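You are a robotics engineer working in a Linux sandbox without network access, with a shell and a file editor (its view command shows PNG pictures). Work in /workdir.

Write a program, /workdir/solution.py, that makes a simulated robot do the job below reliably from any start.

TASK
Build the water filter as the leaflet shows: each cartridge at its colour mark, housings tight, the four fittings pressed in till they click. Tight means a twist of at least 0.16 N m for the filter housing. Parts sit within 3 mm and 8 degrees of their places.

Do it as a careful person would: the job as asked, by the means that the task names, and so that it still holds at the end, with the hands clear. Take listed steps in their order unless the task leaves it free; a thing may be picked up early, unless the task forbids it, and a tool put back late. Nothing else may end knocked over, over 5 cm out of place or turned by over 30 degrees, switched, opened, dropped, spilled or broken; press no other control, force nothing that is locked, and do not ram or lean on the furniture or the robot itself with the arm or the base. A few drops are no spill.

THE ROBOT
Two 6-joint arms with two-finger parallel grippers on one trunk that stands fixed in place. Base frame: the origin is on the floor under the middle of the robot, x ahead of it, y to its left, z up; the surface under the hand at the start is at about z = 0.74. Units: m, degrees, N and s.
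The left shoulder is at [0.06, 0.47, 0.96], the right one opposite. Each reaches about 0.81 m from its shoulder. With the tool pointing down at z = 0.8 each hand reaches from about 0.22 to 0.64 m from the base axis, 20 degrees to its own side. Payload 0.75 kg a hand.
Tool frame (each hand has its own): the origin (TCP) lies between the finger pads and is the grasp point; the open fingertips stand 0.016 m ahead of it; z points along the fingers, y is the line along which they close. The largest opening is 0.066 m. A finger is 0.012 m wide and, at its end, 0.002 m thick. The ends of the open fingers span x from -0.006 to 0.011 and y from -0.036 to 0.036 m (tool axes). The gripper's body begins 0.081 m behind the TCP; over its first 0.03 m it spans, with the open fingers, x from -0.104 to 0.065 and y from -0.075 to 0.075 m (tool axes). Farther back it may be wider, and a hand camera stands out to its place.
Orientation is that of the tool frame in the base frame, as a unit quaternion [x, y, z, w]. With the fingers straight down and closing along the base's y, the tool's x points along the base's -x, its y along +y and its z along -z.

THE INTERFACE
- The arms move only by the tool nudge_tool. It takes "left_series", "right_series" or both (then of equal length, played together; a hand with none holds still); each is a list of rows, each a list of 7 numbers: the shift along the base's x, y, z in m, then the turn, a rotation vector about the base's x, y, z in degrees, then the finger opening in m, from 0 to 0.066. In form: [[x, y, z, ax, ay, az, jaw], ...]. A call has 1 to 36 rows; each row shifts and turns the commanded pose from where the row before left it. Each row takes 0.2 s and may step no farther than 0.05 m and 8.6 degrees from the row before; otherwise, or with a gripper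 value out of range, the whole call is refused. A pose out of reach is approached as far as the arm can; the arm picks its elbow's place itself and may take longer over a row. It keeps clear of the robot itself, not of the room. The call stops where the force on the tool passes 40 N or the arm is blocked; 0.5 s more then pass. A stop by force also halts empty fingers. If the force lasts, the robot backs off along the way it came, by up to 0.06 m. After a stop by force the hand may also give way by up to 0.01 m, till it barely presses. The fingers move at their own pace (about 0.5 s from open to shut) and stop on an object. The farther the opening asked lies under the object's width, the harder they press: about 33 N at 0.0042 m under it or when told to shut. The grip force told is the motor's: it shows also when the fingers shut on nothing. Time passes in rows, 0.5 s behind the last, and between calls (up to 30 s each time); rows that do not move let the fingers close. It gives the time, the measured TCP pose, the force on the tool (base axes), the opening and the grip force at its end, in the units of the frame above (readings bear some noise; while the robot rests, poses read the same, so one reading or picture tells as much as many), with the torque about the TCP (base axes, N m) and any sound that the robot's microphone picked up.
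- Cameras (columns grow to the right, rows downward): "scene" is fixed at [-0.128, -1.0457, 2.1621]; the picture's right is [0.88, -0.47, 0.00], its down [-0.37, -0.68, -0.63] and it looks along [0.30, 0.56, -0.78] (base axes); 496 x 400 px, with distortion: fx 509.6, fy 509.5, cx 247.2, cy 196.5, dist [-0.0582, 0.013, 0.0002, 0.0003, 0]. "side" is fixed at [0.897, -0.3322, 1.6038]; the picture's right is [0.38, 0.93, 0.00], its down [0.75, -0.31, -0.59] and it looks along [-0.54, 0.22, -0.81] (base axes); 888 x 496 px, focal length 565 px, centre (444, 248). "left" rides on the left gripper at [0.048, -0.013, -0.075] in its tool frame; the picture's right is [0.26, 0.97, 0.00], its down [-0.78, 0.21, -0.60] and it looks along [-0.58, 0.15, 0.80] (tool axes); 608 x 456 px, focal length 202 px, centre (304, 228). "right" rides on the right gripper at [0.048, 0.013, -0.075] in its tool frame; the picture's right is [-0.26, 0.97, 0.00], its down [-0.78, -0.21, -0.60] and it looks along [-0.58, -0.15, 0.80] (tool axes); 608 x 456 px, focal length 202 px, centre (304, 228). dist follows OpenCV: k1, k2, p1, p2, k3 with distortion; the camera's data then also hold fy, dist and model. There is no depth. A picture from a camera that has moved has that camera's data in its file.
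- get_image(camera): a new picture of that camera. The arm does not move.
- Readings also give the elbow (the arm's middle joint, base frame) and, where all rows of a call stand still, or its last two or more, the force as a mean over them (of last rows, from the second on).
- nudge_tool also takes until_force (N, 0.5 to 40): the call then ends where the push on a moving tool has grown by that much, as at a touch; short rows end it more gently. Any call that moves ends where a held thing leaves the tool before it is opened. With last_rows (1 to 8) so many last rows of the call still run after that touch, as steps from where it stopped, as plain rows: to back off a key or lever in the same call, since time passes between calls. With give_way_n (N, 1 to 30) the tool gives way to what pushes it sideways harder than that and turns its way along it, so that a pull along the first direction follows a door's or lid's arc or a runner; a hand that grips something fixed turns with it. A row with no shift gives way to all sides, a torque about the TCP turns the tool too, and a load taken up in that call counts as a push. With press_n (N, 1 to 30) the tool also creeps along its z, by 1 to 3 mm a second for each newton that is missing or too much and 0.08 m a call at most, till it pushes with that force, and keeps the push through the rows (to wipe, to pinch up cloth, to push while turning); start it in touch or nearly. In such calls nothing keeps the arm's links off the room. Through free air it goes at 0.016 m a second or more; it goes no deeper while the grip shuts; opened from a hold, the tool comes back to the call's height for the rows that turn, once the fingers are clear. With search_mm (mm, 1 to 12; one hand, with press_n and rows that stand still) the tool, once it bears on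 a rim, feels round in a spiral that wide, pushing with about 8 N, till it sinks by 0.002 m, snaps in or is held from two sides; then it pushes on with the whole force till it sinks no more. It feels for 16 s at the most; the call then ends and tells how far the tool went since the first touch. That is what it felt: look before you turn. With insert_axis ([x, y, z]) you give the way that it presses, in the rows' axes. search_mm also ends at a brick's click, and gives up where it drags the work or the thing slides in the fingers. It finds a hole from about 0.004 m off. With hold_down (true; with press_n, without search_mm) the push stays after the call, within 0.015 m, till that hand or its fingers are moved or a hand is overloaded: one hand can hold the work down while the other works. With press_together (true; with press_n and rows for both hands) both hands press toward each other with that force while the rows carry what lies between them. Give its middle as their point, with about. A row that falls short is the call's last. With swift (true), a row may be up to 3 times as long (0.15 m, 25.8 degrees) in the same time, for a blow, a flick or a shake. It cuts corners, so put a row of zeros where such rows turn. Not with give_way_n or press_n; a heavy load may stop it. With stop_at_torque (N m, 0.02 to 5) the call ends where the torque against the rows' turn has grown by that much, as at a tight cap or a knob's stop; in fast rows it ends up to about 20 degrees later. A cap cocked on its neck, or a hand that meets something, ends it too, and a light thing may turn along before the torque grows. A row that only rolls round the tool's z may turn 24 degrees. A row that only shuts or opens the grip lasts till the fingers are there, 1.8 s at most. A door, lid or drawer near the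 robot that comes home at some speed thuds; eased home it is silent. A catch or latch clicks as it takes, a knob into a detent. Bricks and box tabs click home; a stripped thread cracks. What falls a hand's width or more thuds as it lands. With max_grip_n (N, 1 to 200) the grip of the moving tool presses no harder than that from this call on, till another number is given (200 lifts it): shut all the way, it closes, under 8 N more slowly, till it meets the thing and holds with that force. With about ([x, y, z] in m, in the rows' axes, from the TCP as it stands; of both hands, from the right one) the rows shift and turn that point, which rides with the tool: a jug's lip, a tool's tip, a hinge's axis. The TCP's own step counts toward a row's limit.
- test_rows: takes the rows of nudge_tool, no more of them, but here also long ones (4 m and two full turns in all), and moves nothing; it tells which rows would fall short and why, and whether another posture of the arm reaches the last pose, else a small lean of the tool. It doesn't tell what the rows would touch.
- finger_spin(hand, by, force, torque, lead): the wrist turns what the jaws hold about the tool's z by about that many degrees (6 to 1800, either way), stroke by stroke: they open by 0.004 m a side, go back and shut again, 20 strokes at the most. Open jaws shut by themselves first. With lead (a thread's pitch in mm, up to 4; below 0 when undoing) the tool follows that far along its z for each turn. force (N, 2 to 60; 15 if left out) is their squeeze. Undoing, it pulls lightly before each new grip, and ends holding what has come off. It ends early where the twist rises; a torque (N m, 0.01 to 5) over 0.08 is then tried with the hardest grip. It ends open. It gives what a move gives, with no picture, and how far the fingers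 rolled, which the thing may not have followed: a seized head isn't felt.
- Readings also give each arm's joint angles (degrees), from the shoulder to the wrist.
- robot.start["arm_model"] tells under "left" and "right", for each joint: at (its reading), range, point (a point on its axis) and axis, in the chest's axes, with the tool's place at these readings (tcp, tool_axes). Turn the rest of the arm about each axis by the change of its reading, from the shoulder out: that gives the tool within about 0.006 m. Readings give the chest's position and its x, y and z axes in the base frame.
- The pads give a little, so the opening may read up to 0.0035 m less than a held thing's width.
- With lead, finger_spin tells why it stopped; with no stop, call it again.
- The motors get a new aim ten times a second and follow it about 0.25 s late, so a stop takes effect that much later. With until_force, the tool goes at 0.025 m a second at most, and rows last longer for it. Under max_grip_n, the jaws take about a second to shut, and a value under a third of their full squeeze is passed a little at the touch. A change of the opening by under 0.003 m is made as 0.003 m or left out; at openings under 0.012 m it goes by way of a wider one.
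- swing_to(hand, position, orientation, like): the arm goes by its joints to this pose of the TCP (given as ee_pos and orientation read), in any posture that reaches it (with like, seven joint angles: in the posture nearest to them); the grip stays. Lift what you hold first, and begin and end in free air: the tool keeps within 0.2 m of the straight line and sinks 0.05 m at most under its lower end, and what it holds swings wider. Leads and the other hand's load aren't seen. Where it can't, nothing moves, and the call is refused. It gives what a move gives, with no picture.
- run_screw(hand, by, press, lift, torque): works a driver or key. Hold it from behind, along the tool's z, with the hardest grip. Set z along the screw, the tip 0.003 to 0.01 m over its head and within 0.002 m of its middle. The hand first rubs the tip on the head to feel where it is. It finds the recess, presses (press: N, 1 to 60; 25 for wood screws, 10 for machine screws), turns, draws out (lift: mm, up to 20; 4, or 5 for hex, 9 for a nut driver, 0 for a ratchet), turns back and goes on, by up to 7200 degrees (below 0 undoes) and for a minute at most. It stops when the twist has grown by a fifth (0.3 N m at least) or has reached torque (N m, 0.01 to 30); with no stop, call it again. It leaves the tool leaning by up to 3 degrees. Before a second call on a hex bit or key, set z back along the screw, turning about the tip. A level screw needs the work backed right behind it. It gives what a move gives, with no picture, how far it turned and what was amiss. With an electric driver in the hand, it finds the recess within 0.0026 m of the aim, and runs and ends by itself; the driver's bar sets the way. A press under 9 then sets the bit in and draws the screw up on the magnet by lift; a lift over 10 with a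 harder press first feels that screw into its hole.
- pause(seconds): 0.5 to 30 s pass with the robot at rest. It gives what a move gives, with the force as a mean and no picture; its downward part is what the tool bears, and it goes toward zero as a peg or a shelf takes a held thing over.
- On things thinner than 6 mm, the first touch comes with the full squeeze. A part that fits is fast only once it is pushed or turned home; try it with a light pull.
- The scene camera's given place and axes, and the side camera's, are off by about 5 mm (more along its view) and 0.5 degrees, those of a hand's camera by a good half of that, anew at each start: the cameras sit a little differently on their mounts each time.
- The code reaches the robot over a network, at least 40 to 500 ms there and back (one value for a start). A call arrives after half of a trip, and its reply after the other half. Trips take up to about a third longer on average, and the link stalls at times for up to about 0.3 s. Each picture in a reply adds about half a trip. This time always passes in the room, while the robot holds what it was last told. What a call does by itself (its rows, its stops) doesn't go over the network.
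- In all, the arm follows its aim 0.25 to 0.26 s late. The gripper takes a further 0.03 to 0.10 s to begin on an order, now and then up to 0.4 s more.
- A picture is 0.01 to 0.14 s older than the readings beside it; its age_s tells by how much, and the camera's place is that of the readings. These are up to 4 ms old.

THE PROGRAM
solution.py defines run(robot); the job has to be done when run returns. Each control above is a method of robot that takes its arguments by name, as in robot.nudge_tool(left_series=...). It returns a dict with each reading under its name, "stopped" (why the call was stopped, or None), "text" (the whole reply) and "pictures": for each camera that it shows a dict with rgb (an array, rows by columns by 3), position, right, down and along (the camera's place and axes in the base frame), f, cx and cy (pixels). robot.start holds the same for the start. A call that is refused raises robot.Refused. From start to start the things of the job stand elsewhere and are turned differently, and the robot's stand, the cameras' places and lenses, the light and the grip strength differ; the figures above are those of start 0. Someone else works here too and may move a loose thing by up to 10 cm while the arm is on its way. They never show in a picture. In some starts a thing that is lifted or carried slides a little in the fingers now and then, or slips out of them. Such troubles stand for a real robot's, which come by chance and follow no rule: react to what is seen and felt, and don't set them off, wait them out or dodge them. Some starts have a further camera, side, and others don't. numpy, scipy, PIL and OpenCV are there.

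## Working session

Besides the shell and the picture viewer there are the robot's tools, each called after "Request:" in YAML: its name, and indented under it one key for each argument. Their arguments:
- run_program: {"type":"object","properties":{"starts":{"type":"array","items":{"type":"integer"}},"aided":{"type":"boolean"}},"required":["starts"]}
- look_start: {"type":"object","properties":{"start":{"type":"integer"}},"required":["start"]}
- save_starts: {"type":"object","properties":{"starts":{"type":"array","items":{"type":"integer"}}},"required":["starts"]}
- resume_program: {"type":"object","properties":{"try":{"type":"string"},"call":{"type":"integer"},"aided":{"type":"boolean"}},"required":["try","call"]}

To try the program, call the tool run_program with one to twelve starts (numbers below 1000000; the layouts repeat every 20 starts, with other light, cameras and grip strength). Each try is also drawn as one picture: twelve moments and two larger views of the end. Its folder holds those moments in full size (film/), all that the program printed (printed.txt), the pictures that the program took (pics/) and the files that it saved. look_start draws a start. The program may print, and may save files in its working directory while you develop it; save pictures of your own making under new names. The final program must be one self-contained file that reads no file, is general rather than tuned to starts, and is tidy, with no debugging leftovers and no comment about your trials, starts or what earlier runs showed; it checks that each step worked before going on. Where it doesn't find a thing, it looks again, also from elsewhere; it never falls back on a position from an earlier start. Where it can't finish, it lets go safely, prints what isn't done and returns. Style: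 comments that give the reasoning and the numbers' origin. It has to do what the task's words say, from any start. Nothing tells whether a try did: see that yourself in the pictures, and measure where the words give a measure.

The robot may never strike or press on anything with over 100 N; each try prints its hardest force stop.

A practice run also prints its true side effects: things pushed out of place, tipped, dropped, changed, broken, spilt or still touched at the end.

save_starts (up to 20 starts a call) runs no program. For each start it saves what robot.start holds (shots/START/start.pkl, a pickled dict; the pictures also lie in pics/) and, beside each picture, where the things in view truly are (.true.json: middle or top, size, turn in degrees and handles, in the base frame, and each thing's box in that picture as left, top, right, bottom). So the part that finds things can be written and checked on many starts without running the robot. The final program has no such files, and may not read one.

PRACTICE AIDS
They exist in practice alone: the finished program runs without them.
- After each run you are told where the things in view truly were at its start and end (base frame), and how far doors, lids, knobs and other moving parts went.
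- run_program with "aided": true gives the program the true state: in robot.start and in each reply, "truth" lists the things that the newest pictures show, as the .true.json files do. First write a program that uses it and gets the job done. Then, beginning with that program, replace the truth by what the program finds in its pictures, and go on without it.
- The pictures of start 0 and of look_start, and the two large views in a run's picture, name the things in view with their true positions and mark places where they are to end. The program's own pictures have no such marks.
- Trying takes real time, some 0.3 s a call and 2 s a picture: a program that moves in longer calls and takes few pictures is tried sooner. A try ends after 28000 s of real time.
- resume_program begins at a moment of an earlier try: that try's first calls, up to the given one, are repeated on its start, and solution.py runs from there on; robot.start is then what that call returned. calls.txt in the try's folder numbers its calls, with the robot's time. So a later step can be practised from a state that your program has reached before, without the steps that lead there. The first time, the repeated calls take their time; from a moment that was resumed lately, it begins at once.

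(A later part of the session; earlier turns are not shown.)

```bash
cd /workdir && cat src/c_shapes.py src/d_parts.py
```

```text
# -------------------------------------------------------------------- shapes
# A tint is (log red/green, log blue/green, log brightness) in a picture that is balanced so that the board reads
# GREEN. Means and spreads are from sample pictures under varied light. Chrome mirrors whatever is round it.
GREEN = np.array([0.39, 0.50, 0.36])
TINTS = {'board': ((-0.23, -0.31, -0.95), (0.035, 0.045, 0.35)), 'wood': ((0.19, -0.33, -0.5), (0.05, 0.07, 0.35)),
         'white': ((0.02, -0.08, -0.35), (0.035, 0.07, 0.33)), 'black': ((-0.01, -0.11, -1.75), (0.06, 0.08, 0.45)),
         'orange': ((0.51, -0.84, -0.95), (0.10, 0.16, 0.38)), 'blue': ((-0.42, 0.45, -0.85), (0.13, 0.13, 0.40)),
         'collar': ((-0.16, 0.06, -0.6), (0.06, 0.065, 0.35)), 'clear': ((-0.06, -0.11, -0.6), (0.09, 0.08, 0.27)),
         'brass': ((0.15, -0.8, -1.1), (0.2, 0.22, 0.5)), 'chrome': ((-0.08, -0.22, -0.8), (0.17, 0.14, 0.5)),
         'dial': ((0.0, -0.08, -0.2), (0.09, 0.09, 0.22))}
COLOURS = list(TINTS)
TELLING = np.array([{'chrome': 0.35, 'clear': 0.6}.get(colour, 1) for colour in COLOURS])
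MEANS, SPREADS = np.array(list(TINTS.values()), np.float32).transpose(1, 0, 2)
DIRECTIONS = unit(np.array([p for p in np.ndindex(5, 5, 5) if {0, 4} & set(p)]) - 2.0)
SPOTS = 40


class Piece:
    """A body of revolution with a convex profile: (radius, height) pairs, counter-clockwise."""

    def __init__(self, colour, profile, pose=np.eye(4), sector=(0, 360)):
        self.colour, self.pose, self.sector = COLOURS.index(colour), pose, np.array(sector) * DEG
        self.corners = np.array(profile, float)
        self.sides = np.roll(self.corners, -1, 0) - self.corners
        self.normals = unit(self.sides[:, ::-1] * [1, -1])
        self.real = 2 * self.corners[:, 0] + self.sides[:, 0] > 0            # not the axis itself
        self.paint = np.ptp(self.corners[:, 1]) < 0.5
        self.hull = place(pose) + np.vstack([self.revolve(corner, np.arange(12) * np.pi / 6) for corner in self.corners])

    def distance(self, points):
        local = (points - place(self.pose)) @ self.pose[:3, :3]
        radius = np.hypot(local[..., 0], local[..., 1])
        distance = np.full(radius.shape, -np.inf)
        for normal, corner in zip(self.normals[self.real], self.corners[self.real]):
            np.maximum(distance, normal[0] * radius + (normal[1] * local[..., 2] - normal @ corner), out=distance)
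        return distance

    def revolve(self, pair, angles):
        """A vector given in the profile's plane, at these angles round the axis."""
        return spin(self.pose, np.stack([pair[0] * np.cos(angles), pair[0] * np.sin(angles), pair[1] + 0 * angles], -1))

    def edges(self):
        """What can become an outline: points, tangents, and the normals of the two faces that meet there."""
        for k, (corner, side, normal) in enumerate(zip(self.corners, self.sides, self.normals)):
            angles = np.linspace(*self.sector, int(np.ptp(self.sector) * np.sqrt(corner[0]) * 1.5), endpoint=False)
            if not self.paint or normal[1] > 0.5 or self.normals[k - 1, 1] > 0.5:
                yield (self.revolve(corner, angles), self.revolve((1, 0), angles + np.pi / 2),
                       self.revolve(self.normals[k - 1], angles), self.revolve(normal, angles))
            count = int(abs(side[1]) / 3 * self.real[k])
            angles = np.arange(48) * np.pi / 24
            for share in (np.arange(count) + 0.5) / max(count, 1):
                yield (self.revolve(corner + share * side, angles), self.revolve(unit(side), angles),
                       self.revolve(normal, angles - np.pi / 48), self.revolve(normal, angles + np.pi / 48))

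    def skin(self, spacing):
        """Points on the surface, with their normals scaled by the area that each stands for."""
        for corner, side, normal in zip(self.corners[self.real], self.sides[self.real], self.normals[self.real]):
            rings = int(norm(side) / spacing) + 1
            for k in range(rings):
                point = corner + (k + 0.5) / rings * side
                count = int(np.ptp(self.sector) * point[0] / spacing) + 3
                angles = self.sector[0] + (np.arange(count) + 0.25 + k % 2 / 2) / count * np.ptp(self.sector)
                area = np.ptp(self.sector) * point[0] / count * norm(side) / rings
                yield self.revolve(point, angles), self.revolve(normal, angles) * area


def disc(colour, radius, bottom, top, chamfers=(0, 0), bore=0, **more):
    low, high = chamfers
    profile = [(bore, bottom), (radius - low, bottom), (radius, bottom + low), (radius, top - high),
               (radius - high, top), (bore, top)]
    return Piece(colour, list(dict.fromkeys(profile)), **more)


def bend(colour, radius, points):
    """A tube through points (x, z) of the x-z plane."""
    return [disc(colour, radius, -0.5, np.hypot(x1 - x0, z1 - z0) + 0.5,
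                 pose=shift((x0, 0, z0)) @ turn(Y, np.arctan2(x1 - x0, z1 - z0)))
            for (x0, z0), (x1, z1) in zip(points, points[1:])]


class Shape:
    """A rigid thing made of pieces. A part's z is its axis, and its origin is the end that goes in first."""

    def __init__(self, pieces, spacing=5.0):
        self.pieces = pieces
        self.solid = [piece for piece in pieces if not piece.paint]
        self.opaque = [piece for piece in self.solid if COLOURS[piece.colour] != 'clear']

        def gather(samples):
            rows = [(row[0] + place(piece.pose), *row[1:], np.full(len(row[0]), piece.colour),
                     np.full(len(row[0]), piece.paint)) for piece in pieces for row in samples(piece)]
            return [np.concatenate(column) for column in zip(*rows)]

        self.edges = gather(Piece.edges)
        points, _, first, second = self.edges[:4]
        self.rims = ((np.maximum(np.abs(first[:, 2]), np.abs(second[:, 2])) > 0.99) & (norm(points[:, :2]) > 7)
                     & (self.distance(points + unit(first + second)) > 0.3))
        self.feet = self.edges[0][ConvexHull(self.edges[0]).vertices]
        low, high = self.edges[0].min(0), self.edges[0].max(0)
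        self.middle, self.height = (low + high) / 2, high[2]
        self.radius = norm(self.edges[0] - self.middle).max()
        points, normals, colours, paint = gather(lambda piece: piece.skin(spacing))
        bare = self.distance(points + unit(normals)) > 0.5
        for piece in pieces:
            if piece.paint and np.ptp(piece.sector) > 6:
                bare &= paint | (piece.distance(points) > 0.5)
        self.skin, self.colours, normals = points[bare], colours[bare], normals[bare]
        # The area that each skin point shows towards each direction.
        rays = self.skin[:, None] + DIRECTIONS[:, None, None] * RAY[:, None]
        self.shown = np.maximum(DIRECTIONS @ normals.T, 0) * (self.distance(rays, self.opaque).min(-1) > 0)

    def distance(self, points, pieces=None):
        """A lower bound of the distance from the surface; below zero inside."""
        return np.min([piece.distance(points) for piece in pieces or self.solid], axis=0)

    def outline(self, eye, creases=False):
        """Points, tangents, outward directions and inner colours of the outline as seen from the eye.

        A crease, where two faces in view meet at the rim of an end face, has the colour -1.
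        """
        points, along, first, second, colours, paint = self.edges
        sight = unit(eye - points)
        a, b = dot(first, sight), dot(second, sight)
        crease = creases & ~paint & self.rims & (np.minimum(a, b) > 0.15)
        use = np.where(paint, sight[:, 2] > 0.2, a * b < 0) | crease
        hidden = self.distance(points[use, None] + sight[use, None] * RAY[:, None], self.opaque).min(1) < -0.15
        backed = self.distance(points[use] - sight[use] * 1.5) < -0.15
        use[use] = ~hidden & ((paint | crease)[use] | ~backed)
        outward = first + second
        outward[paint, 2] = 0
        return points[use], along[use], outward[use], np.where(crease, -1, colours)[use]

    @cached_property
    def probes(self):
        """For each direction, spots spread evenly over what is seen from there and a halo round it, with colours."""
        points, colours = [], []
        for direction, shown in zip(DIRECTIONS, self.shown):
            inner = np.searchsorted(np.cumsum(shown), (np.arange(SPOTS) + 0.5) / SPOTS * shown.sum())
            edge, _, outward, colour = self.outline(self.middle + 500 * direction)
            halo = edge + 3.5 * unit(outward - (outward @ direction)[:, None] * direction)
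            free = np.nonzero(self.distance(halo[:, None] + np.arange(-90, 90, 3)[:, None] * direction).min(1) > 1)[0]
            outer = free[np.linspace(0, len(free) - 1, SPOTS // 2).astype(int)]
            points.append(np.r_[self.skin[inner], halo[outer]])
            colours.append(np.r_[self.colours[inner], colour[outer]])
        return np.array(points), np.array(colours)
# ----------------------------------------------------------------- the parts
OPEN = 66.0
# The hand as balls (x, y, z, radius) in the tool frame, from its outline in the other hand's pictures. A
# finger's y counts from its inner face. The bulky balls include some 5 mm to spare.
FINGER = np.array([(x, y, z, r) for z, y, r, xs in (
    (15, 1, 1, (-0.5, 4, 8.5)), (9, 2.3, 2.3, (-2.5, 3, 8)), (1, 4, 4, (-3, 2, 7)), (-9, 6.5, 6, (-5, 1, 7)),
    (-22, 10, 9, (-7, 6)), (-40, 14.5, 12.5, (-11, 10)), (-62, 18, 15, (-16, 10))) for x in xs])
PALM = np.array([(x, y, -97, 27) for x in (-10, 3) for y in (-58, -30, 0, 30, 58)]
                + [(-50, 0, -108, 36), (-80, 0, -108, 34), (0, 0, -140, 42), (0, 0, -195, 44)])
PAD = np.array([3.0, 0, 0])                                            # the pads' centre line passes here
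TURNS = turn(Z, np.arange(24) * 15 * DEG)
SIDEWAYS, UPSIDE_DOWN = turn(Y, np.pi / 2), turn(Y, np.pi)


def hand_balls(tools, jaw, side=0):
    """Centres and radii of the balls for tool poses and jaw openings. The camera sits off to one side."""
    balls = np.vstack([FINGER, FINGER * [1, -1, 1, 1], PALM, (46, -13 * side, -83, 25)])
    opening = np.r_[[0.5] * len(FINGER), [-0.5] * len(FINGER), [0] * (len(PALM) + 1)]
    centres = balls[:, :3] + np.multiply.outer(jaw, opening[:, None] * Y)
    return carry(tools, centres), balls[:, 3]


class Kind:
    """A kind of part: its shape, the poses it can rest in, and a table of the ways to take it.

    Grasps are tool poses in the part's frame; those that differ only by the part's symmetry share a row.
    """

    def __init__(self, name, shape, rests, symmetry=TURNS, holders=()):
        self.name, self.shape, self.rests, self.symmetry, self.holders = name, shape, rests, symmetry, holders
        self.rows = []
        # Points that tell two poses apart: the ends of the axis, and one beside it unless the part is round.
        self.round = norm(shape.middle[:2]) < 1
        self.marks = np.array([0 * Z, shape.height * Z, shape.middle * [2.5, 2.5, 1]])

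    def add(self, rows):
        """Rows are (grasp, width, opening, way back till the fingers are clear, cost)."""
        self.rows += rows
        grasps, self.width, self.jaw, self.back, self.cost = map(np.array, zip(*self.rows))
        self.grasps = self.symmetry @ grasps[:, None]
        return self

    def handle(self, width, frame, half, heights, depths, turns=TURNS[:1], weight=0.0, cost=0.0):
        """Adds grasps across a stretch of a frame's z: at these heights, so far towards the fingertips, at any lean.

        A short line of contact costs more, and so does a heavy part's lever: either lets it pivot in the pads.
        """
        stretch = carry(frame, np.linspace(-half, half, 41)[:, None] * Z)
        rows = []
        for height, depth, lean, azimuth in product(heights, depths, range(0, 360, 15), turns):
            grasp = frame @ shift(height * Z) @ azimuth @ turn(Y, lean * DEG) @ shift(-PAD - depth * Z)
            x, _, z = carry(invert(grasp), stretch).T
            touch = (z < 15.5) & (z > -14) & (x < 10) & (x > np.maximum(-2 - (15 - z) / 3, -7))
            length = touch.mean() * 2 * half
            if length > min(7, half):
                lever = norm(stretch[touch].mean(0) - self.shape.middle)
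                back = np.clip(22 - carry(invert(grasp), self.shape.skin)[:, 2].min(), 35, 75)
                rows.append((grasp, width, min(width + 14, OPEN), back,
                             cost + (10 / length) ** 2 + weight * (lever / 20) ** 2 + (depth / 13) ** 6))
        grasps, _, jaw, back, _ = map(np.array, zip(*rows))
        fits = np.ones(len(rows), bool)
        for share, opening, room in ((0, width, -0.7), (0, jaw, 2), (0.25, jaw, 2), (0.5, jaw, 2), (0.75, jaw, 2)):
            centres, radii = hand_balls(grasps @ shift(-share * back[:, None] * Z), opening)
            fits &= (self.shape.distance(centres) - radii).min(1) > room
        return self.add([row for row, good in zip(rows, fits) if good])


def wall_grasp(lean, side, dip=4.5):
    """A seal is pinched by the top of its wall, so that its lower half can go over a neck."""
    grasp = turn(Y, np.pi - lean * DEG)
    pad = carry(grasp, np.array([(x, 0, z) for z in range(6, 17) for x in np.linspace(-1.5 - (16 - z) / 3, 9.5, 12)]))
    lowest = pad[:, 2].min()
    return shift((-pad[pad[:, 2] < lowest + dip, 0].mean(), 26 * side, 8 - dip - lowest)) @ grasp, 4, 12, 35, 0


# Sizes are from the outlines in close pictures. A rest comes with the cost of leaving the part so, or None.
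PLUG_HOLDERS = [(0, 190, 10.4), (0, 255.5, 10.4), (0, 321, 10.4)]
FITTING_HOLDERS = [(10, -195.5, 16), (45, -290, 16)]
SPOUT_HOLDER = (190, -305, 16)
UPRIGHT, PORT = TURNS[0], shift(31 * Z) @ SIDEWAYS

SEAL = Kind('seal', Shape([disc('black', 28, 0, 8, bore=24)]), [(UPRIGHT, 0)])
SEAL.add([wall_grasp(lean, side) for lean in range(-60, 61, 15) for side in (1, -1)])

CARTRIDGES = [Kind(colour + ' cartridge', Shape([disc(colour, 19, 0, 84, (1.5, 1.5), 6.2)], 8),
                   [(UPRIGHT, 0), (SIDEWAYS, None)], np.concatenate([TURNS, shift(84 * Z) @ UPSIDE_DOWN @ TURNS])
                   ).handle(38, shift(42 * Z), 40, (0, 12, 24), (0,), weight=0.6) for colour in ('white', 'black', 'orange')]

PLUG = Kind('plug', Shape([disc('blue', 5.8, 0, 13, (1.2, 0)), disc('blue', 13, 12, 24, (0, 1.5))], 4),
            [(UPRIGHT, 4), (UPSIDE_DOWN, 0), (SIDEWAYS, 3), (turn(Y, 56 * DEG), None)], holders=PLUG_HOLDERS)
PLUG.handle(26, shift(17.3 * Z), 5.3, (0,), (3, 9)).handle(26, shift(17.3 * Z), 5.3, (-2,), (12.5,))
PLUG.handle(11.6, shift(6.5 * Z), 5.5, (-2,), (12,), cost=1)

HOUSING = Kind('housing', Shape([disc('collar', 28, 0, 16, bore=26), disc('clear', 26, 16, 98, (0, 4))], 8),
               [(UPRIGHT, 0), (UPSIDE_DOWN, None), (turn(Y, 91.3 * DEG), 8)])
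HOUSING.handle(52, shift(55 * Z), 39, (-19, -7, 5, 17, 27), (0,), weight=0.6)

ELBOW = Kind('elbow', Shape([disc('white', 3.8, 0, 17, (1, 0)), disc('white', 8, 16, 41, (0, 2.3)),
                             disc('white', 8, 0, 22, (0, 1.3), pose=PORT), disc('blue', 6, 21, 25, pose=PORT)], 3.5),
             [(SIDEWAYS @ TURNS[6], 0), (SIDEWAYS @ TURNS[18], 0), (UPRIGHT, None)], TURNS[:1], FITTING_HOLDERS)
ELBOW.handle(16, shift(27.5 * Z), 11.5, (2,), (3, 11), TURNS[::12])
ELBOW.handle(33, shift((8.5, 0, 31)), 6, (0,), (3, 10, 12.5), TURNS[6::12])
ELBOW.handle(16, PORT @ shift(15 * Z), 7, (2,), (11,), TURNS[5:8], cost=2).handle(7.6, shift(8 * Z), 7, (-1,), (11,), TURNS, cost=2)

METER = Kind('meter', Shape([disc('brass', 3.8, 0, 17, (1.2, 0)), disc('chrome', 6, 16, 22), disc('chrome', 15, 21, 34),
                             disc('chrome', 16, 33.5, 36, (0, 1)), disc('dial', 14.2, 36, 36.1)], 3.5),
             [(UPRIGHT, 10), (UPSIDE_DOWN, 0), (turn(Y, 86 * DEG), 4)], TURNS[:1], FITTING_HOLDERS)
METER.handle(32, shift(28.5 * Z), 7.5, (0,), (3, 10), TURNS).handle(7.6, shift(8 * Z), 7, (-1,), (10,), TURNS[::2], cost=2)

WHEEL = Kind('handwheel', Shape([disc('black', 15, 0, 20, (0, 3.3)), disc('blue', 6, 20, 20.1)], 4),
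             [(UPRIGHT, 0), (UPSIDE_DOWN, 0), (SIDEWAYS, 4)])
WHEEL.handle(30, shift(8.5 * Z), 8.5, (3,), (7, 11))

ARCH = [(0, 38), (0, 112), (2.2, 123), (8.4, 132), (17.6, 138.3), (31.5, 141), (45.4, 138.3), (54.6, 132), (60.8, 123), (63, 106)]
SPOUT = Kind('spout', Shape([disc('chrome', 5.3, 0, 17, (1, 0)), disc('chrome', 9, 16, 42, (0, 4))] + bend('chrome', 5, ARCH), 6),
             [(UPRIGHT, None), (SIDEWAYS @ TURNS[6], None), (SIDEWAYS @ TURNS[18], None)], TURNS[:1], [SPOUT_HOLDER])
SPOUT.handle(18, shift(27 * Z), 11, (3,), (3,), TURNS).handle(10, shift(80 * Z), 38, (-18, 5), (3,), TURNS, weight=0.2)


class Thing:
    def __init__(self, shape, pose):
        self.shape, self.pose = shape, pose

    @property
    def middle(self):
        return carry(self.pose, self.shape.middle)


class Part(Thing):
    def __init__(self, kind, pose):
        super().__init__(kind.shape, pose)
        self.kind, self.spread, self.quality, self.fitted = kind, np.eye(6), -1.0, False


def fixtures():
    """What stands on the manifold, and what on the board."""
    def standing(at, *pieces):
        return Thing(Shape(pieces, 20), shift((*at[:2], 0)))
    return ([standing(at, disc('white', 23, DECK, NECK_TOP, bore=19.8), disc('white', 5.8, DECK, 58)) for at in NECKS]
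            + [standing(SOCKETS[name], disc('white', radius, DECK, 47.5))
               for name, radius in (('elbow', 9.1), ('meter', 9.1), ('spout', 10.5))]
            + [standing(SOCKETS['wheel'], disc('white', 12, DECK, 40), disc('brass', 4, 39, 53))],
            [standing(at, disc('board', 26, 0, 10)) for at in SEALS]
            + [standing(at, disc('board', 12.5 if at in PLUG_HOLDERS else 11, 0, at[2], bore=6))
               for at in PLUG_HOLDERS + FITTING_HOLDERS + [SPOUT_HOLDER]])


def slab(points, corners, radius, top):
    """A lower bound of the distance from a block with round corners."""
    low, high = np.array(corners)
    x, y = (np.abs(points[..., k] - (low[k] + high[k]) / 2) - (high[k] - low[k]) / 2 + radius for k in (0, 1))
    side = np.hypot(np.maximum(x, 0), np.maximum(y, 0)) + np.minimum(np.maximum(x, y), 0) - radius
    return np.maximum(side, points[..., 2] - top)


class World:
    """Everything that a hand or a part can run into, in the work frame."""

    def __init__(self, stand):
        self.stand, self.parts, self.rng = stand, [], np.random.default_rng(0)
        self.riders, self.stands = fixtures()
        self.fixtures = self.riders + self.stands
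        self.manifold, self.slip, self.slip_spread = np.eye(4), np.zeros(3), np.zeros((3, 3))
        self.jolt(0.1)
        self.leaflet = shift((330, -12, TABLE)) @ turn(Y, LEAFLET[2])      # its lower edge's middle, till it is seen

    def slide(self, slip):
        """Gives the manifold, with all that is fitted to it, another shift (x, y) and turn."""
        pose = shift((*slip[:2], 0)) @ about(PIVOT, Z, slip[2])
        for thing in self.riders + [part for part in self.parts if part.fitted]:
            thing.pose = pose @ invert(self.manifold) @ thing.pose
        self.manifold, self.slip = pose, slip

    def jolt(self, by):
        """The manifold may have slipped by about so much."""
        self.slip_spread = self.slip_spread + np.diag([by, by, by / 120]) ** 2

    def block(self, points, top=DECK):
        return slab(carry(invert(self.manifold), points), MANIFOLD, 24.5, top)

    def floor(self, points):
        """The height of what lies under points: table, board, a seal's pedestal or the manifold."""
        pedestal = np.min([norm((points - at)[..., :2]) for at in SEALS], axis=0) < 26
        return np.select([self.block(points, np.inf) < 0, pedestal, slab(points, BOARD, 0, np.inf) < 0], [DECK, 10, 0], TABLE)

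    def ground(self, points):
        """Table, board, manifold, the robot's bench, the leaflet that leans back behind the manifold, the wall."""
        x, y, z = np.moveaxis(points, -1, 0)
        bench = np.maximum(x - self.stand[0, 3] - 195, z - self.stand[2, 3] - 835)
        behind, across, up = np.moveaxis(carry(invert(self.leaflet), points), -1, 0)
        leaflet = np.max([-behind, np.abs(across) - LEAFLET[0] / 2, up - LEAFLET[1]], axis=0) - 1
        return np.min([z - TABLE, slab(points, BOARD, 0, 0), self.block(points), bench, leaflet, 700 - y], axis=0)

    def distance(self, points, radii=0.0, without=(), limit=20.0, ground=0.0):
        """How far balls are from everything, up to the limit. The ground counts as so much farther off."""
        radii = np.broadcast_to(radii, points.shape[:-1]).ravel()
        flat = points.reshape(-1, 3)
        gap = np.minimum(self.ground(flat) - radii + ground, limit)
        low = np.nonzero(flat[:, 2] - radii < 200 + limit)[0]
        x, y = flat[low, 0], flat[low, 1]
        reach = radii[low] + limit
        for thing in self.fixtures + self.parts:
            if thing not in without:
                middle = thing.middle
                near = low[(x - middle[0]) ** 2 + (y - middle[1]) ** 2 < (reach + thing.shape.radius) ** 2]
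                near = near[flat[near, 2] - radii[near] < middle[2] + thing.shape.radius + limit]
                if len(near):
                    gap[near] = np.minimum(gap[near], thing.shape.distance(carry(invert(thing.pose), flat[near])) - radii[near])
        return gap.reshape(points.shape[:-1])
```

```bash
cd /workdir && cat src/e_arm.py src/f_plan.py
```

```text
# ------------------------------------------------------------------ the arms
SIDES = {'left': 1, 'right': -1}
# The hand cameras in their tool frames, as the readings have them.
MOUNTS = {'left': axes((0.2569, 0.9664, -0.0005), (-0.7753, 0.2058, -0.597), (-0.5769, 0.1538, 0.8022), (48.5, -13.0, -74.0)),
          'right': axes((-0.256, 0.9667, -0.0005), (-0.7754, -0.2055, -0.5971), (-0.5773, -0.1525, 0.8022), (48.1, 12.8, -74.6))}
# What may be wrong in the readings, as standard deviations: six joint zeros, the camera's place and turn on
# its mount, the shoulder's place (with the first guess of the board's) and its tilt.
ERRORS = np.r_[np.array([2, 1, 1, 3, 2.5, 3]) * DEG, [4] * 3, [0.3 * DEG] * 3, 12, 12, 5, [0.6 * DEG] * 2]
# What that model leaves unexplained in one picture's camera pose.
JITTER = np.diag(np.r_[[0.35] * 3, [0.07 * DEG] * 3] ** 2)
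# From readings at rest: each joint hangs behind its aim by so much per mm of gravity's lever, and friction holds
# it back by its play whichever way it moves. On top of that every move ends with a random scatter.
DROOP = np.array([0, 2.26, 2.0, 2.35, 1.8, -1.1]) * DEG / 1000
PLAY = np.array([0.27, 0.7, 0.44, 0.12, 0.1, 0.28]) * DEG
SCATTER = np.diag(np.r_[[0.6] * 3, [0.14 * DEG] * 3] ** 2)
# Torque per lag of each joint, from the force readings when pressing on the board (N m per degree).
STIFFNESS = np.array([0.75, 4.6, 4.0, 0.18, 1.15, 0.18]) / DEG
# Edges of a finger's outline in the tool frame, y counted from its inner face: two ends and the outward direction.
FINGER_EDGES = np.array([[(7.4, 0.06, 16.31), (1.0, -0.12, 15.91), (0, -0.3, 1)],
                         [(-2.6, 0.29, 12.75), (-15.48, 3.82, -23.72), (-1, -1, 0)],
                         [(9.06, 3.79, 12.51), (14.97, 16.24, -16.5), (1, 0.3, 0.3)]])


class Arm:
    """One arm: its calibration against the board, and motion that allows for the joints' friction."""

    def __init__(self, robot, name, world):
        self.robot, self.name, self.world, self.stand = robot, name, world, world.stand
        point = np.array(robot.start['arm_model'][name]['point'][1])
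        self.shoulder = shift(np.round(1000 * (point + robot.start['chest position'])))
        self.errors, self.spread = np.zeros(len(ERRORS)), np.diag(ERRORS ** 2)
        self.sights, self.finger_sights, self.gain = [], [], np.ones(3)
        self.jaw, self.part, self.row, self.held = OPEN, None, None, None
        self.take(robot.start)
        self.lead = np.r_[np.zeros(6), PLAY]                            # learnt offsets and plays
        self.lead_spread = np.diag(np.r_[[0.03 * DEG] * 6, 0.2 * PLAY] ** 2)
        self.reset_aim()

    # -- where things truly are
    def base(self, errors=None):
        errors = self.errors if errors is None else errors
        return self.stand @ self.shoulder @ shift(errors[12:15]) @ turn(np.r_[errors[15:17], 0])

    def tool(self, q=None):
        return self.base() @ forward((self.q if q is None else q) + self.errors[:6])

    def mount(self, errors=None):
        return moved(MOUNTS[self.name], (self.errors if errors is None else errors)[6:12])

    def camera(self, q, errors):
        return self.base(errors) @ forward(q + errors[:6]) @ self.mount(errors)

    def joints(self, tool):
        return wrap(inverse(invert(self.base()) @ tool) - self.errors[:6])

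    def clearance(self, tools, jaw, without, limit):
        """The room round hand and forearm. A fingertip may come nearer to the ground than to other things."""
        centres, radii = hand_balls(tools, jaw, SIDES[self.name])
        elbow, wrist, _ = links(np.nan_to_num(inverse(invert(self.base()) @ tools)))
        forearm = place(wrist)[:, None] + np.array([0.2, 0.4, 0.6])[:, None] * place(elbow - wrist)[:, None]
        centres, radii = np.concatenate([centres, carry(self.base(), forearm)], 1), np.r_[radii, 45, 45, 45]
        low = self.world.ground(centres[:, radii < 3]) - radii[radii < 3]
        return np.where(low.min(1) > 0.7, self.world.distance(centres, radii, without, limit, ground=3).min(1), low.min(1))

    def camera_slope(self, q):
        pose = self.camera(q, self.errors)
        nudges = np.diag(ERRORS * 1e-3)
        return pose, np.array([difference(self.camera(q, self.errors + d), pose) / d.sum() for d in nudges]).T

    def look(self):
        """A picture whose camera is placed by the fixed edges in it; it also refines the calibration."""
        picture = self.robot.get_image(camera=self.name)['pictures'][self.name]
        q = inverse(invert(self.shoulder) @ camera_pose(picture) @ invert(MOUNTS[self.name]))
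        pose, slope = self.camera_slope(q)
        view = View(picture, pose)
        centres, radii = hand_balls(pose @ invert(self.mount()), self.width)
        view.fingers = centres[:2 * len(FINGER)], radii[:2 * len(FINGER)]
        spread = slope @ self.spread @ slope.T + JITTER
        world, slip = self.world, self.world.slip
        doubt = view.focal[0] * np.sqrt(np.trace(spread[3:, 3:])
                                        + (np.trace(spread[:3, :3]) + np.trace(world.slip_spread)) / 200 ** 2)    # pixels
        stages = [(40, (5, 3, 2), 6000), (12, (3, 2, 1.5), 500), (5, (1.5, 1), 0)]
        information, view.share = register(view, world, spread, stages[0 if doubt > 6 else 1 if doubt > 2 else 2:])
        if view.share > 0.3:
            firm = np.linalg.inv(world.slip_spread)
            own = np.linalg.inv(information + block_diag(1e-9 * np.eye(6), firm))[:6, :6]
            world.slip_spread = np.linalg.inv(information + block_diag(np.linalg.inv(spread), firm))[6:, 6:]
            self.sights.append((q, view.pose, np.linalg.inv(own + JITTER), slope))
            self.calibrate()
        else:
            view.move(pose)
            world.slide(slip)
        self.take(self.reply)
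        self.gain = balance(view, world, self.gain)
        return view

    def sight_fingers(self, view):
        """Finds the camera's place on its mount from the outline of the empty fingers."""
        share = np.linspace(0, 1, 9)[:, None]
        points, along, outward = (np.vstack(column) for column in zip(*[
            ((a + (b - a) * share + self.width / 2 * Y) * flip, (b - a + 0 * share) * flip, (out + 0 * share) * flip)
            for a, b, out in FINGER_EDGES for flip in ((1, 1, 1), (1, -1, 1))]))
        kept, view.pose = view.pose, self.mount()
        spread = self.spread[6:12, 6:12] + JITTER
        for span, widths, tries in ((30, (4, 2), 3000), (6, (2, 1), 0), (4, (1,), 0)):
            pixels, normal, gain = view.across(points, along, outward)
            steps, colours = profiles(view.image, pixels, normal, span)
            grey = np.sqrt(colours.mean(2))
            dark = np.roll(grey, 5, axis=1) < 0.55
            found, weight = peaks(steps, dark * 2 * gaussian_filter1d(grey, 1.5, axis=1, order=1) / 0.03)
            jacobian = -np.c_[gain, np.cross(points - view.eye, gain)]
            _, x, information, matched = align(found, weight, jacobian, difference(self.mount(), view.pose),
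                                               spread, widths, tries)
            view.pose = moved(view.pose, x)
        if matched.mean() > 0.5:
            self.finger_sights.append((difference(view.pose, MOUNTS[self.name]), information / 2))
            self.calibrate()
        view.pose = kept

    def calibrate(self):
        """Fits the errors to all sights; one that disagrees with the rest loses its weight."""
        self.sights = self.sights[:12] + self.sights[12:][-40:]
        q, poses, weights, slopes = (np.array(column) for column in zip(*self.sights))
        for step in range(4):
            information, pull = np.diag(ERRORS ** -2.0), -self.errors / ERRORS ** 2
            for mount, weight in self.finger_sights:
                information[6:12, 6:12] += weight
                pull[6:12] += weight @ (mount - self.errors[6:12])
            miss = difference(poses, self.camera(q, self.errors))
            trust = 1 / (1 + min(step, 1) * np.einsum('ni,nij,nj->n', miss, weights, miss) / 25)
            weighted = np.swapaxes(slopes, 1, 2) @ weights * trust[:, None, None]
            self.spread = np.linalg.inv(information + (weighted @ slopes).sum(0))
            self.errors = self.errors + self.spread @ (pull + np.einsum('nij,nj->i', weighted, miss))

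    # -- motion
    def take(self, reply):
        """Keeps this arm's readings."""
        pose = shift(1000 * np.array(reply[self.name + '_ee_pos']))
        pose[:3, :3] = Rotation.from_quat(reply[self.name + '_orientation']).as_matrix()
        self.q = inverse(invert(self.shoulder) @ pose)
        self.width = 1000 * reply[self.name + '_grip_width']
        self.twist = reply[self.name + '_wrist_torque'][2]
        self.reply = reply
        if self.part:
            self.part.pose = self.tool() @ self.held

    @staticmethod
    def lead_terms(q, way):
        """The droop, and what the plays are multiplied by. The shoulder's friction grows with its load."""
        elbow, wrist, tool = (pose[..., :3, :] for pose in links(q))
        hand = place(tool) - place(wrist)
        levers = np.stack([np.cross(axis, lever)[..., 2] for axis, lever in (
            (Z, hand), (elbow[..., 1], place(wrist)), (elbow[..., 1], place(wrist) - place(elbow)),
            (elbow[..., 2], hand), (wrist[..., 1], hand), (tool[..., 2], 100 * tool[..., 0]))], -1)
        return DROOP * levers, way * np.where(np.arange(6) == 1, 0.15 + np.abs(levers) / 590, 1)

    def aim_for(self, q, way):
        droop, friction = self.lead_terms(q, way)
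        return q + droop + self.lead[:6] + friction * self.lead[6:]

    def reset_aim(self):
        """Rows only add to the robot's commanded pose; this makes it known without moving the arm."""
        self.aim = forward(self.aim_for(self.q, 0))
        pose = self.shoulder @ self.aim
        self.take(self.robot.swing_to(hand=self.name, position=(place(pose) / 1000).tolist(),
                                      orientation=Rotation.from_matrix(pose[:3, :3]).as_quat().tolist(),
                                      like=self.reply[self.name + '_joint angles']))

    def send(self, aims, **options):
        """Commands these joint aims, one a row. A stop that no option asked for is trouble."""
        rows, units = [], np.repeat([1000, DEG], 3)
        for pose in forward(np.array(aims)):
            step = difference(pose, self.aim)
            for goal in between(self.aim, pose, int(max(norm(step[:3]) / 49, norm(step[3:]) / (8.5 * DEG))) + 1):
                row = (difference(goal, self.aim) / units).round(4)     # as the robot will round it
                rows.append([*row.tolist(), round(self.jaw / 1000, 4)])
                self.aim = moved(self.aim, row * units)
        for k in range(0, len(rows), 36):
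            self.take(self.robot.nudge_tool(**{self.name + '_series': rows[k:k + 36]}, **options))
            stopped = self.reply['stopped'] or next((key for key in self.reply if 'out of reach' in key), None)
            if stopped:
                reply = self.reply
                self.reset_aim()
                if not options:
                    raise Trouble(f'the {self.name} arm stopped: {stopped}')
                return reply
        return self.reply

    def follow(self, path, pace=1.0, rest=3, free=True, bend=0, **options):
        """Runs through joint positions at so much of the top speed. Each aim leads its joint by the friction."""
        path = np.vstack([self.q, path])
        if np.isnan(path).any():
            raise Trouble(f'out of the {self.name} arm\'s reach')
        poses = forward(path)
        steps = difference(poses[1:], poses[:-1])
        cost = np.max([norm(steps[:, :3]) / 42, norm(steps[:, 3:]) / (7.5 * DEG),
                       np.abs(np.diff(path, axis=0)).max(1) / (10 * DEG)], axis=0) / pace + 1e-6
        clock = np.r_[0, np.cumsum(cost)]
        # The waist overshoots after a sudden stop, so the speed falls off over the last rows.
        for count in range(1, 999):
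            speed = np.minimum(np.minimum((np.arange(count) + 1) / 2, 1), 0.07 * 2.0 ** np.minimum(np.arange(count)[::-1], 9) / pace)
            if speed.sum() >= clock[-1]:
                break
        marks = np.r_[0, np.cumsum(speed)] / speed.sum() * clock[-1]
        path = np.stack([np.interp(marks, clock, joint) for joint in path.T], -1)
        ways, reach, turned = [np.zeros(6)], path[0], path[0]
        for q in path[1:]:
            going = np.abs(q - reach) > 0.03 * DEG
            ways.append(np.where(going, np.sign(q - reach), ways[-1]))
            turned = np.where(ways[-1] == ways[-2], turned, reach)
            reach = np.where(going, q, reach)
        ways[0] = ways[1]                                              # the first row only takes up the play
        aims = self.aim_for(path, np.array(ways)) + bend
        reply = self.send([*aims] + [aims[-1]] * rest, **options)
        if free and rest >= 2:
            self.learn_lead(ways[-1], np.abs(reach - turned) > 0.8 * DEG)
        return reply

    def learn_lead(self, way, went):
        """A Kalman step for the joints that have moved clearly one way."""
        scatter = np.linalg.inv(jacobian(self.q))[went]
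        terms = np.c_[np.eye(6), np.diag(self.lead_terms(self.q, way)[1])][went]
        surprise = wrap(inverse(self.aim) - self.aim_for(self.q, way))[went]
        self.lead_spread[:6, :6] += (0.008 * DEG) ** 2 * np.eye(6)
        doubt = np.linalg.inv(terms @ self.lead_spread @ terms.T + scatter @ SCATTER @ scatter.T
                              + (0.04 * DEG) ** 2 * np.eye(went.sum()))
        if surprise @ doubt @ surprise < 40:                            # else the hand has touched something
            gain = self.lead_spread @ terms.T @ doubt
            self.lead = self.lead + gain @ surprise
            self.lead_spread = self.lead_spread - gain @ terms @ self.lead_spread

    def line(self, tool, pace=0.3, **options):
        """Moves the tool straight to a pose."""
        step = difference(tool, self.tool())
        count = int(max(norm(step[:3]) / 5, norm(step[3:]) / (3 * DEG))) + 1
        return self.follow(self.joints(between(self.tool(), tool, count)), pace, **options)

    def settle(self, tool, within):
        """Moves again while the scatter leaves a miss."""
        for _ in range(6):
            if norm(place(tool) - place(self.tool())) > within:
                self.line(tool, rest=2)

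    def relax(self):
        """Takes away what the aims push with."""
        self.send([self.aim_for(self.q, 0)] * 2)

    def bend(self, force, point, twist=(0, 0, 0)):
        """How far the aims must lead the joints for the hand to push with this force (N) at this point."""
        moment = np.cross(point - place(self.tool()), force) / 1000 + twist
        wrench = spin(invert(self.base()), np.array([force / 1000, moment])).ravel()
        return wrench @ jacobian(self.q) / STIFFNESS

    def grip(self, jaw, **options):
        self.jaw = float(np.clip(jaw, 0, OPEN))
        self.send([inverse(self.aim)], **options)

    def hold(self, part):
        """From now on the part goes with the hand."""
        self.part, self.held = part, invert(self.tool()) @ part.pose
# ------------------------------------------------------------------ planning
class Blocked(Trouble):
    """There is no room for a part or the hand that takes it."""


class Spot:
    """A pose for a part, in the frame of the thing that it is on, if any.

    The part goes there straight down from lift above; the last depth of that way is a close fit.
    """

    def __init__(self, pose, lift=28.0, depth=0.0, cost=0.0, on=None):
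        self.local, self.lift, self.depth, self.cost, self.on = pose, lift, depth, cost, on

    @property
    def pose(self):
        return self.on.pose @ self.local if self.on else self.local


def hand_cost(world, arm, tools, jaw, back, lift, without):
    """What speaks against tool poses that are also backed off along the fingers and lifted; inf if one cannot be."""
    shape = tools.shape[:-2]
    tools, jaw, back = tools.reshape(-1, 4, 4), np.broadcast_to(jaw, shape).ravel(), np.broadcast_to(back, shape).ravel()
    cost = np.full(len(tools), np.inf)
    left = np.nonzero(tools[:, 2, 2] < 0.1)[0]
    if len(left):
        left = left[slack(arm.joints(tools[left])) > 0]
    if len(left):
        retreat = shift(-back[left, None] * Z)
        q = arm.joints(np.stack([tools[left], tools[left] @ retreat, shift(lift * Z) @ tools[left]]))
        room, swing = slack(q).min(0), np.nan_to_num(np.abs(q - q[0])).max((0, 2))
        cost[left] = np.where((room > 0) & (swing < 45 * DEG), (6 / (np.maximum(room, 0) / DEG + 4)) ** 2 + swing ** 2, np.inf)
        cost[left] += 0.5 * (1 + tools[left, 2, 2]) + 0.05 * q[0, :, 5] ** 2
    for share in (0, 0.3, 0.65, 1):
        left = np.nonzero(np.isfinite(cost))[0]
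        if len(left):
            gap = arm.clearance(tools[left] @ shift(-share * back[left, None] * Z), jaw[left], without, 10)
            cost[left] += np.where(gap > 1, (1 if share == 0 else 0.3) * (5 / (np.maximum(gap, 1) + 1)) ** 2, np.inf)
    return cost.reshape(shape)


def grasp_costs(world, arm, part, spot):
    kind = part.kind
    tools = spot.pose @ kind.grasps
    return kind.cost[:, None] / 2 + hand_cost(world, arm, tools, kind.jaw[:, None], kind.back[:, None], spot.lift, [part])


def placing_costs(world, arm, spot):
    """The same for the part that the arm holds, for each of its symmetric twins."""
    kind = arm.part.kind
    tools = spot.pose @ kind.symmetry @ invert(arm.held)
    return hand_cost(world, arm, tools, kind.jaw[arm.row], kind.back[arm.row], spot.lift, [arm.part])


def resting(world, shape, poses):
    """These poses, lowered till the shape touches the floor."""
    points = carry(poses, shape.feet)
    return shift((world.floor(points) - points[..., 2]).max(-1)[..., None] * Z) @ poses


def stopovers(world, part):
    """Endless free places on the board where a part can be left, to be taken anew."""
    kind, rng = part.kind, world.rng
    rests = [rest for rest in kind.rests if rest[1] is not None]
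    for _ in range(20000):
        yaw = turn(Z, rng.uniform(0, 2 * np.pi))
        if kind.holders and (not rests or rng.random() < 0.3):
            x, y, top = kind.holders[rng.integers(len(kind.holders))]
            spot = Spot(shift((x, y, 0)) @ yaw, top + 12, top, 2)
            points = carry(spot.pose, kind.shape.skin)
            points = points[points[:, 2] > top + 10]
        else:
            attitude, cost = rests[rng.integers(len(rests))]
            at = rng.uniform(np.array(BOARD[0]) + 40, np.array(BOARD[1]) - 40)
            pose = resting(world, kind.shape, shift((*at, 0)) @ yaw @ attitude @ rng.choice(TURNS[:24 if kind.round else 1])
                           @ shift(-kind.shape.middle))
            spot, points = Spot(pose, cost=cost), carry(pose, kind.shape.skin)
            if world.block(points, np.inf).min() < 15 or slab(points, BOARD, 0, np.inf).max() > -15:
                continue
        if world.distance(points, without=[part], ground=50).min() > 8:
            yield spot


def route(world, arms, part, goal, known=(), enough=8.0):
    """The cheapest chain of transfers to the goal: its cost, the first arm and grasp row, and the spots.

    Stopovers are drawn till a chain is good enough; what counts as good grows with their number.
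    """
    def table(spot):
        return np.array([grasp_costs(world, arm, part, spot).min(1) for arm in arms])

    holder = next((arm for arm in arms if arm.part is part), None)
    here, tables, hops, spots, first = table(Spot(part.pose)), [], np.zeros((0, 0)), [], []
    if not (holder or np.isfinite(here).any()):
        raise Blocked(f'no room to grasp the {part.kind.name}')
    for spot in islice(chain([goal], known, stopovers(world, part)), 250):
        spots.append(spot)
        tables.append(table(spot))
        if not np.isfinite(tables[0]).any():
            break
        first.append(placing_costs(world, holder, spot).min() if holder else (here + tables[-1]).min())
        hops = np.pad(hops, (0, 1))
        hops[-1] = hops[:, -1] = (np.array(tables) + tables[-1]).min((1, 2))
        rest, onward = dijkstra(hops + [3 + spot.cost for spot in spots], indices=0, return_predecessors=True)
        total = rest + first
        if total.min() < enough + 0.35 * len(spots):
            order = [total.argmin()]
            arm, row = np.unravel_index((here + tables[order[0]]).argmin(), here.shape)
            while order[-1]:
                order.append(onward[order[-1]])
            return total.min(), holder or arms[arm], row, [spots[k] for k in order]
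    raise Blocked(f'no way to carry the {part.kind.name} to its place')


def way(world, arm, goal):
    """Joint positions that take the hand, with the part it holds, to the goal: up as far as needed, over, down."""
    raises = np.array([(0, -up, fold, 0, 0, 0) for up, fold in
                       ((0, 0), (5, 0), (10, 0), (10, 8), (17, 2), (20, 14), (27, 4), (36, 22), (45, 10))]) * DEG
    best, part = None, arm.part
    for first, last in sorted(product(raises, raises), key=lambda pair: -pair[0][1] - pair[1][1]):
        corners = [arm.q, np.clip(arm.q + first, LOW, HIGH), np.clip(goal + last, LOW, HIGH), goal]
        path = np.vstack([arm.q] + [np.linspace(a, b, int(np.abs(b - a) @ LEVERS / 22) + 2)[1:]
                                    for a, b in zip(corners, corners[1:])])
        tools = arm.tool(path)
        gap = arm.clearance(tools, arm.width if part else arm.jaw, [part], 22)
        if part:
            points = carry(tools @ arm.held, part.shape.skin[::3])
            gap = np.minimum(gap, world.distance(points, without=[part], limit=22).min(1))
        # Fast moves stray by some millimetres and cut corners, so the room asked for grows away from the ends.
        gone = np.r_[0, np.cumsum(np.abs(np.diff(path, axis=0)) @ LEVERS)]
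        wanted = np.minimum(np.minimum(gap[0] + 0.15 * gone, gap[-1] + 0.15 * (gone[-1] - gone)) - 2, 20)
        lack = (wanted - gap).max()
        if best is None or lack < best[0]:
            best = lack, gap.min() - min(gap[0], gap[-1], 3), path[1:]
        if lack <= 0:
            break
    if best[1] < -1:
        raise Trouble('no free way for the arm')
    return best[2], 1.0 if best[0] <= 0 else 0.4
```

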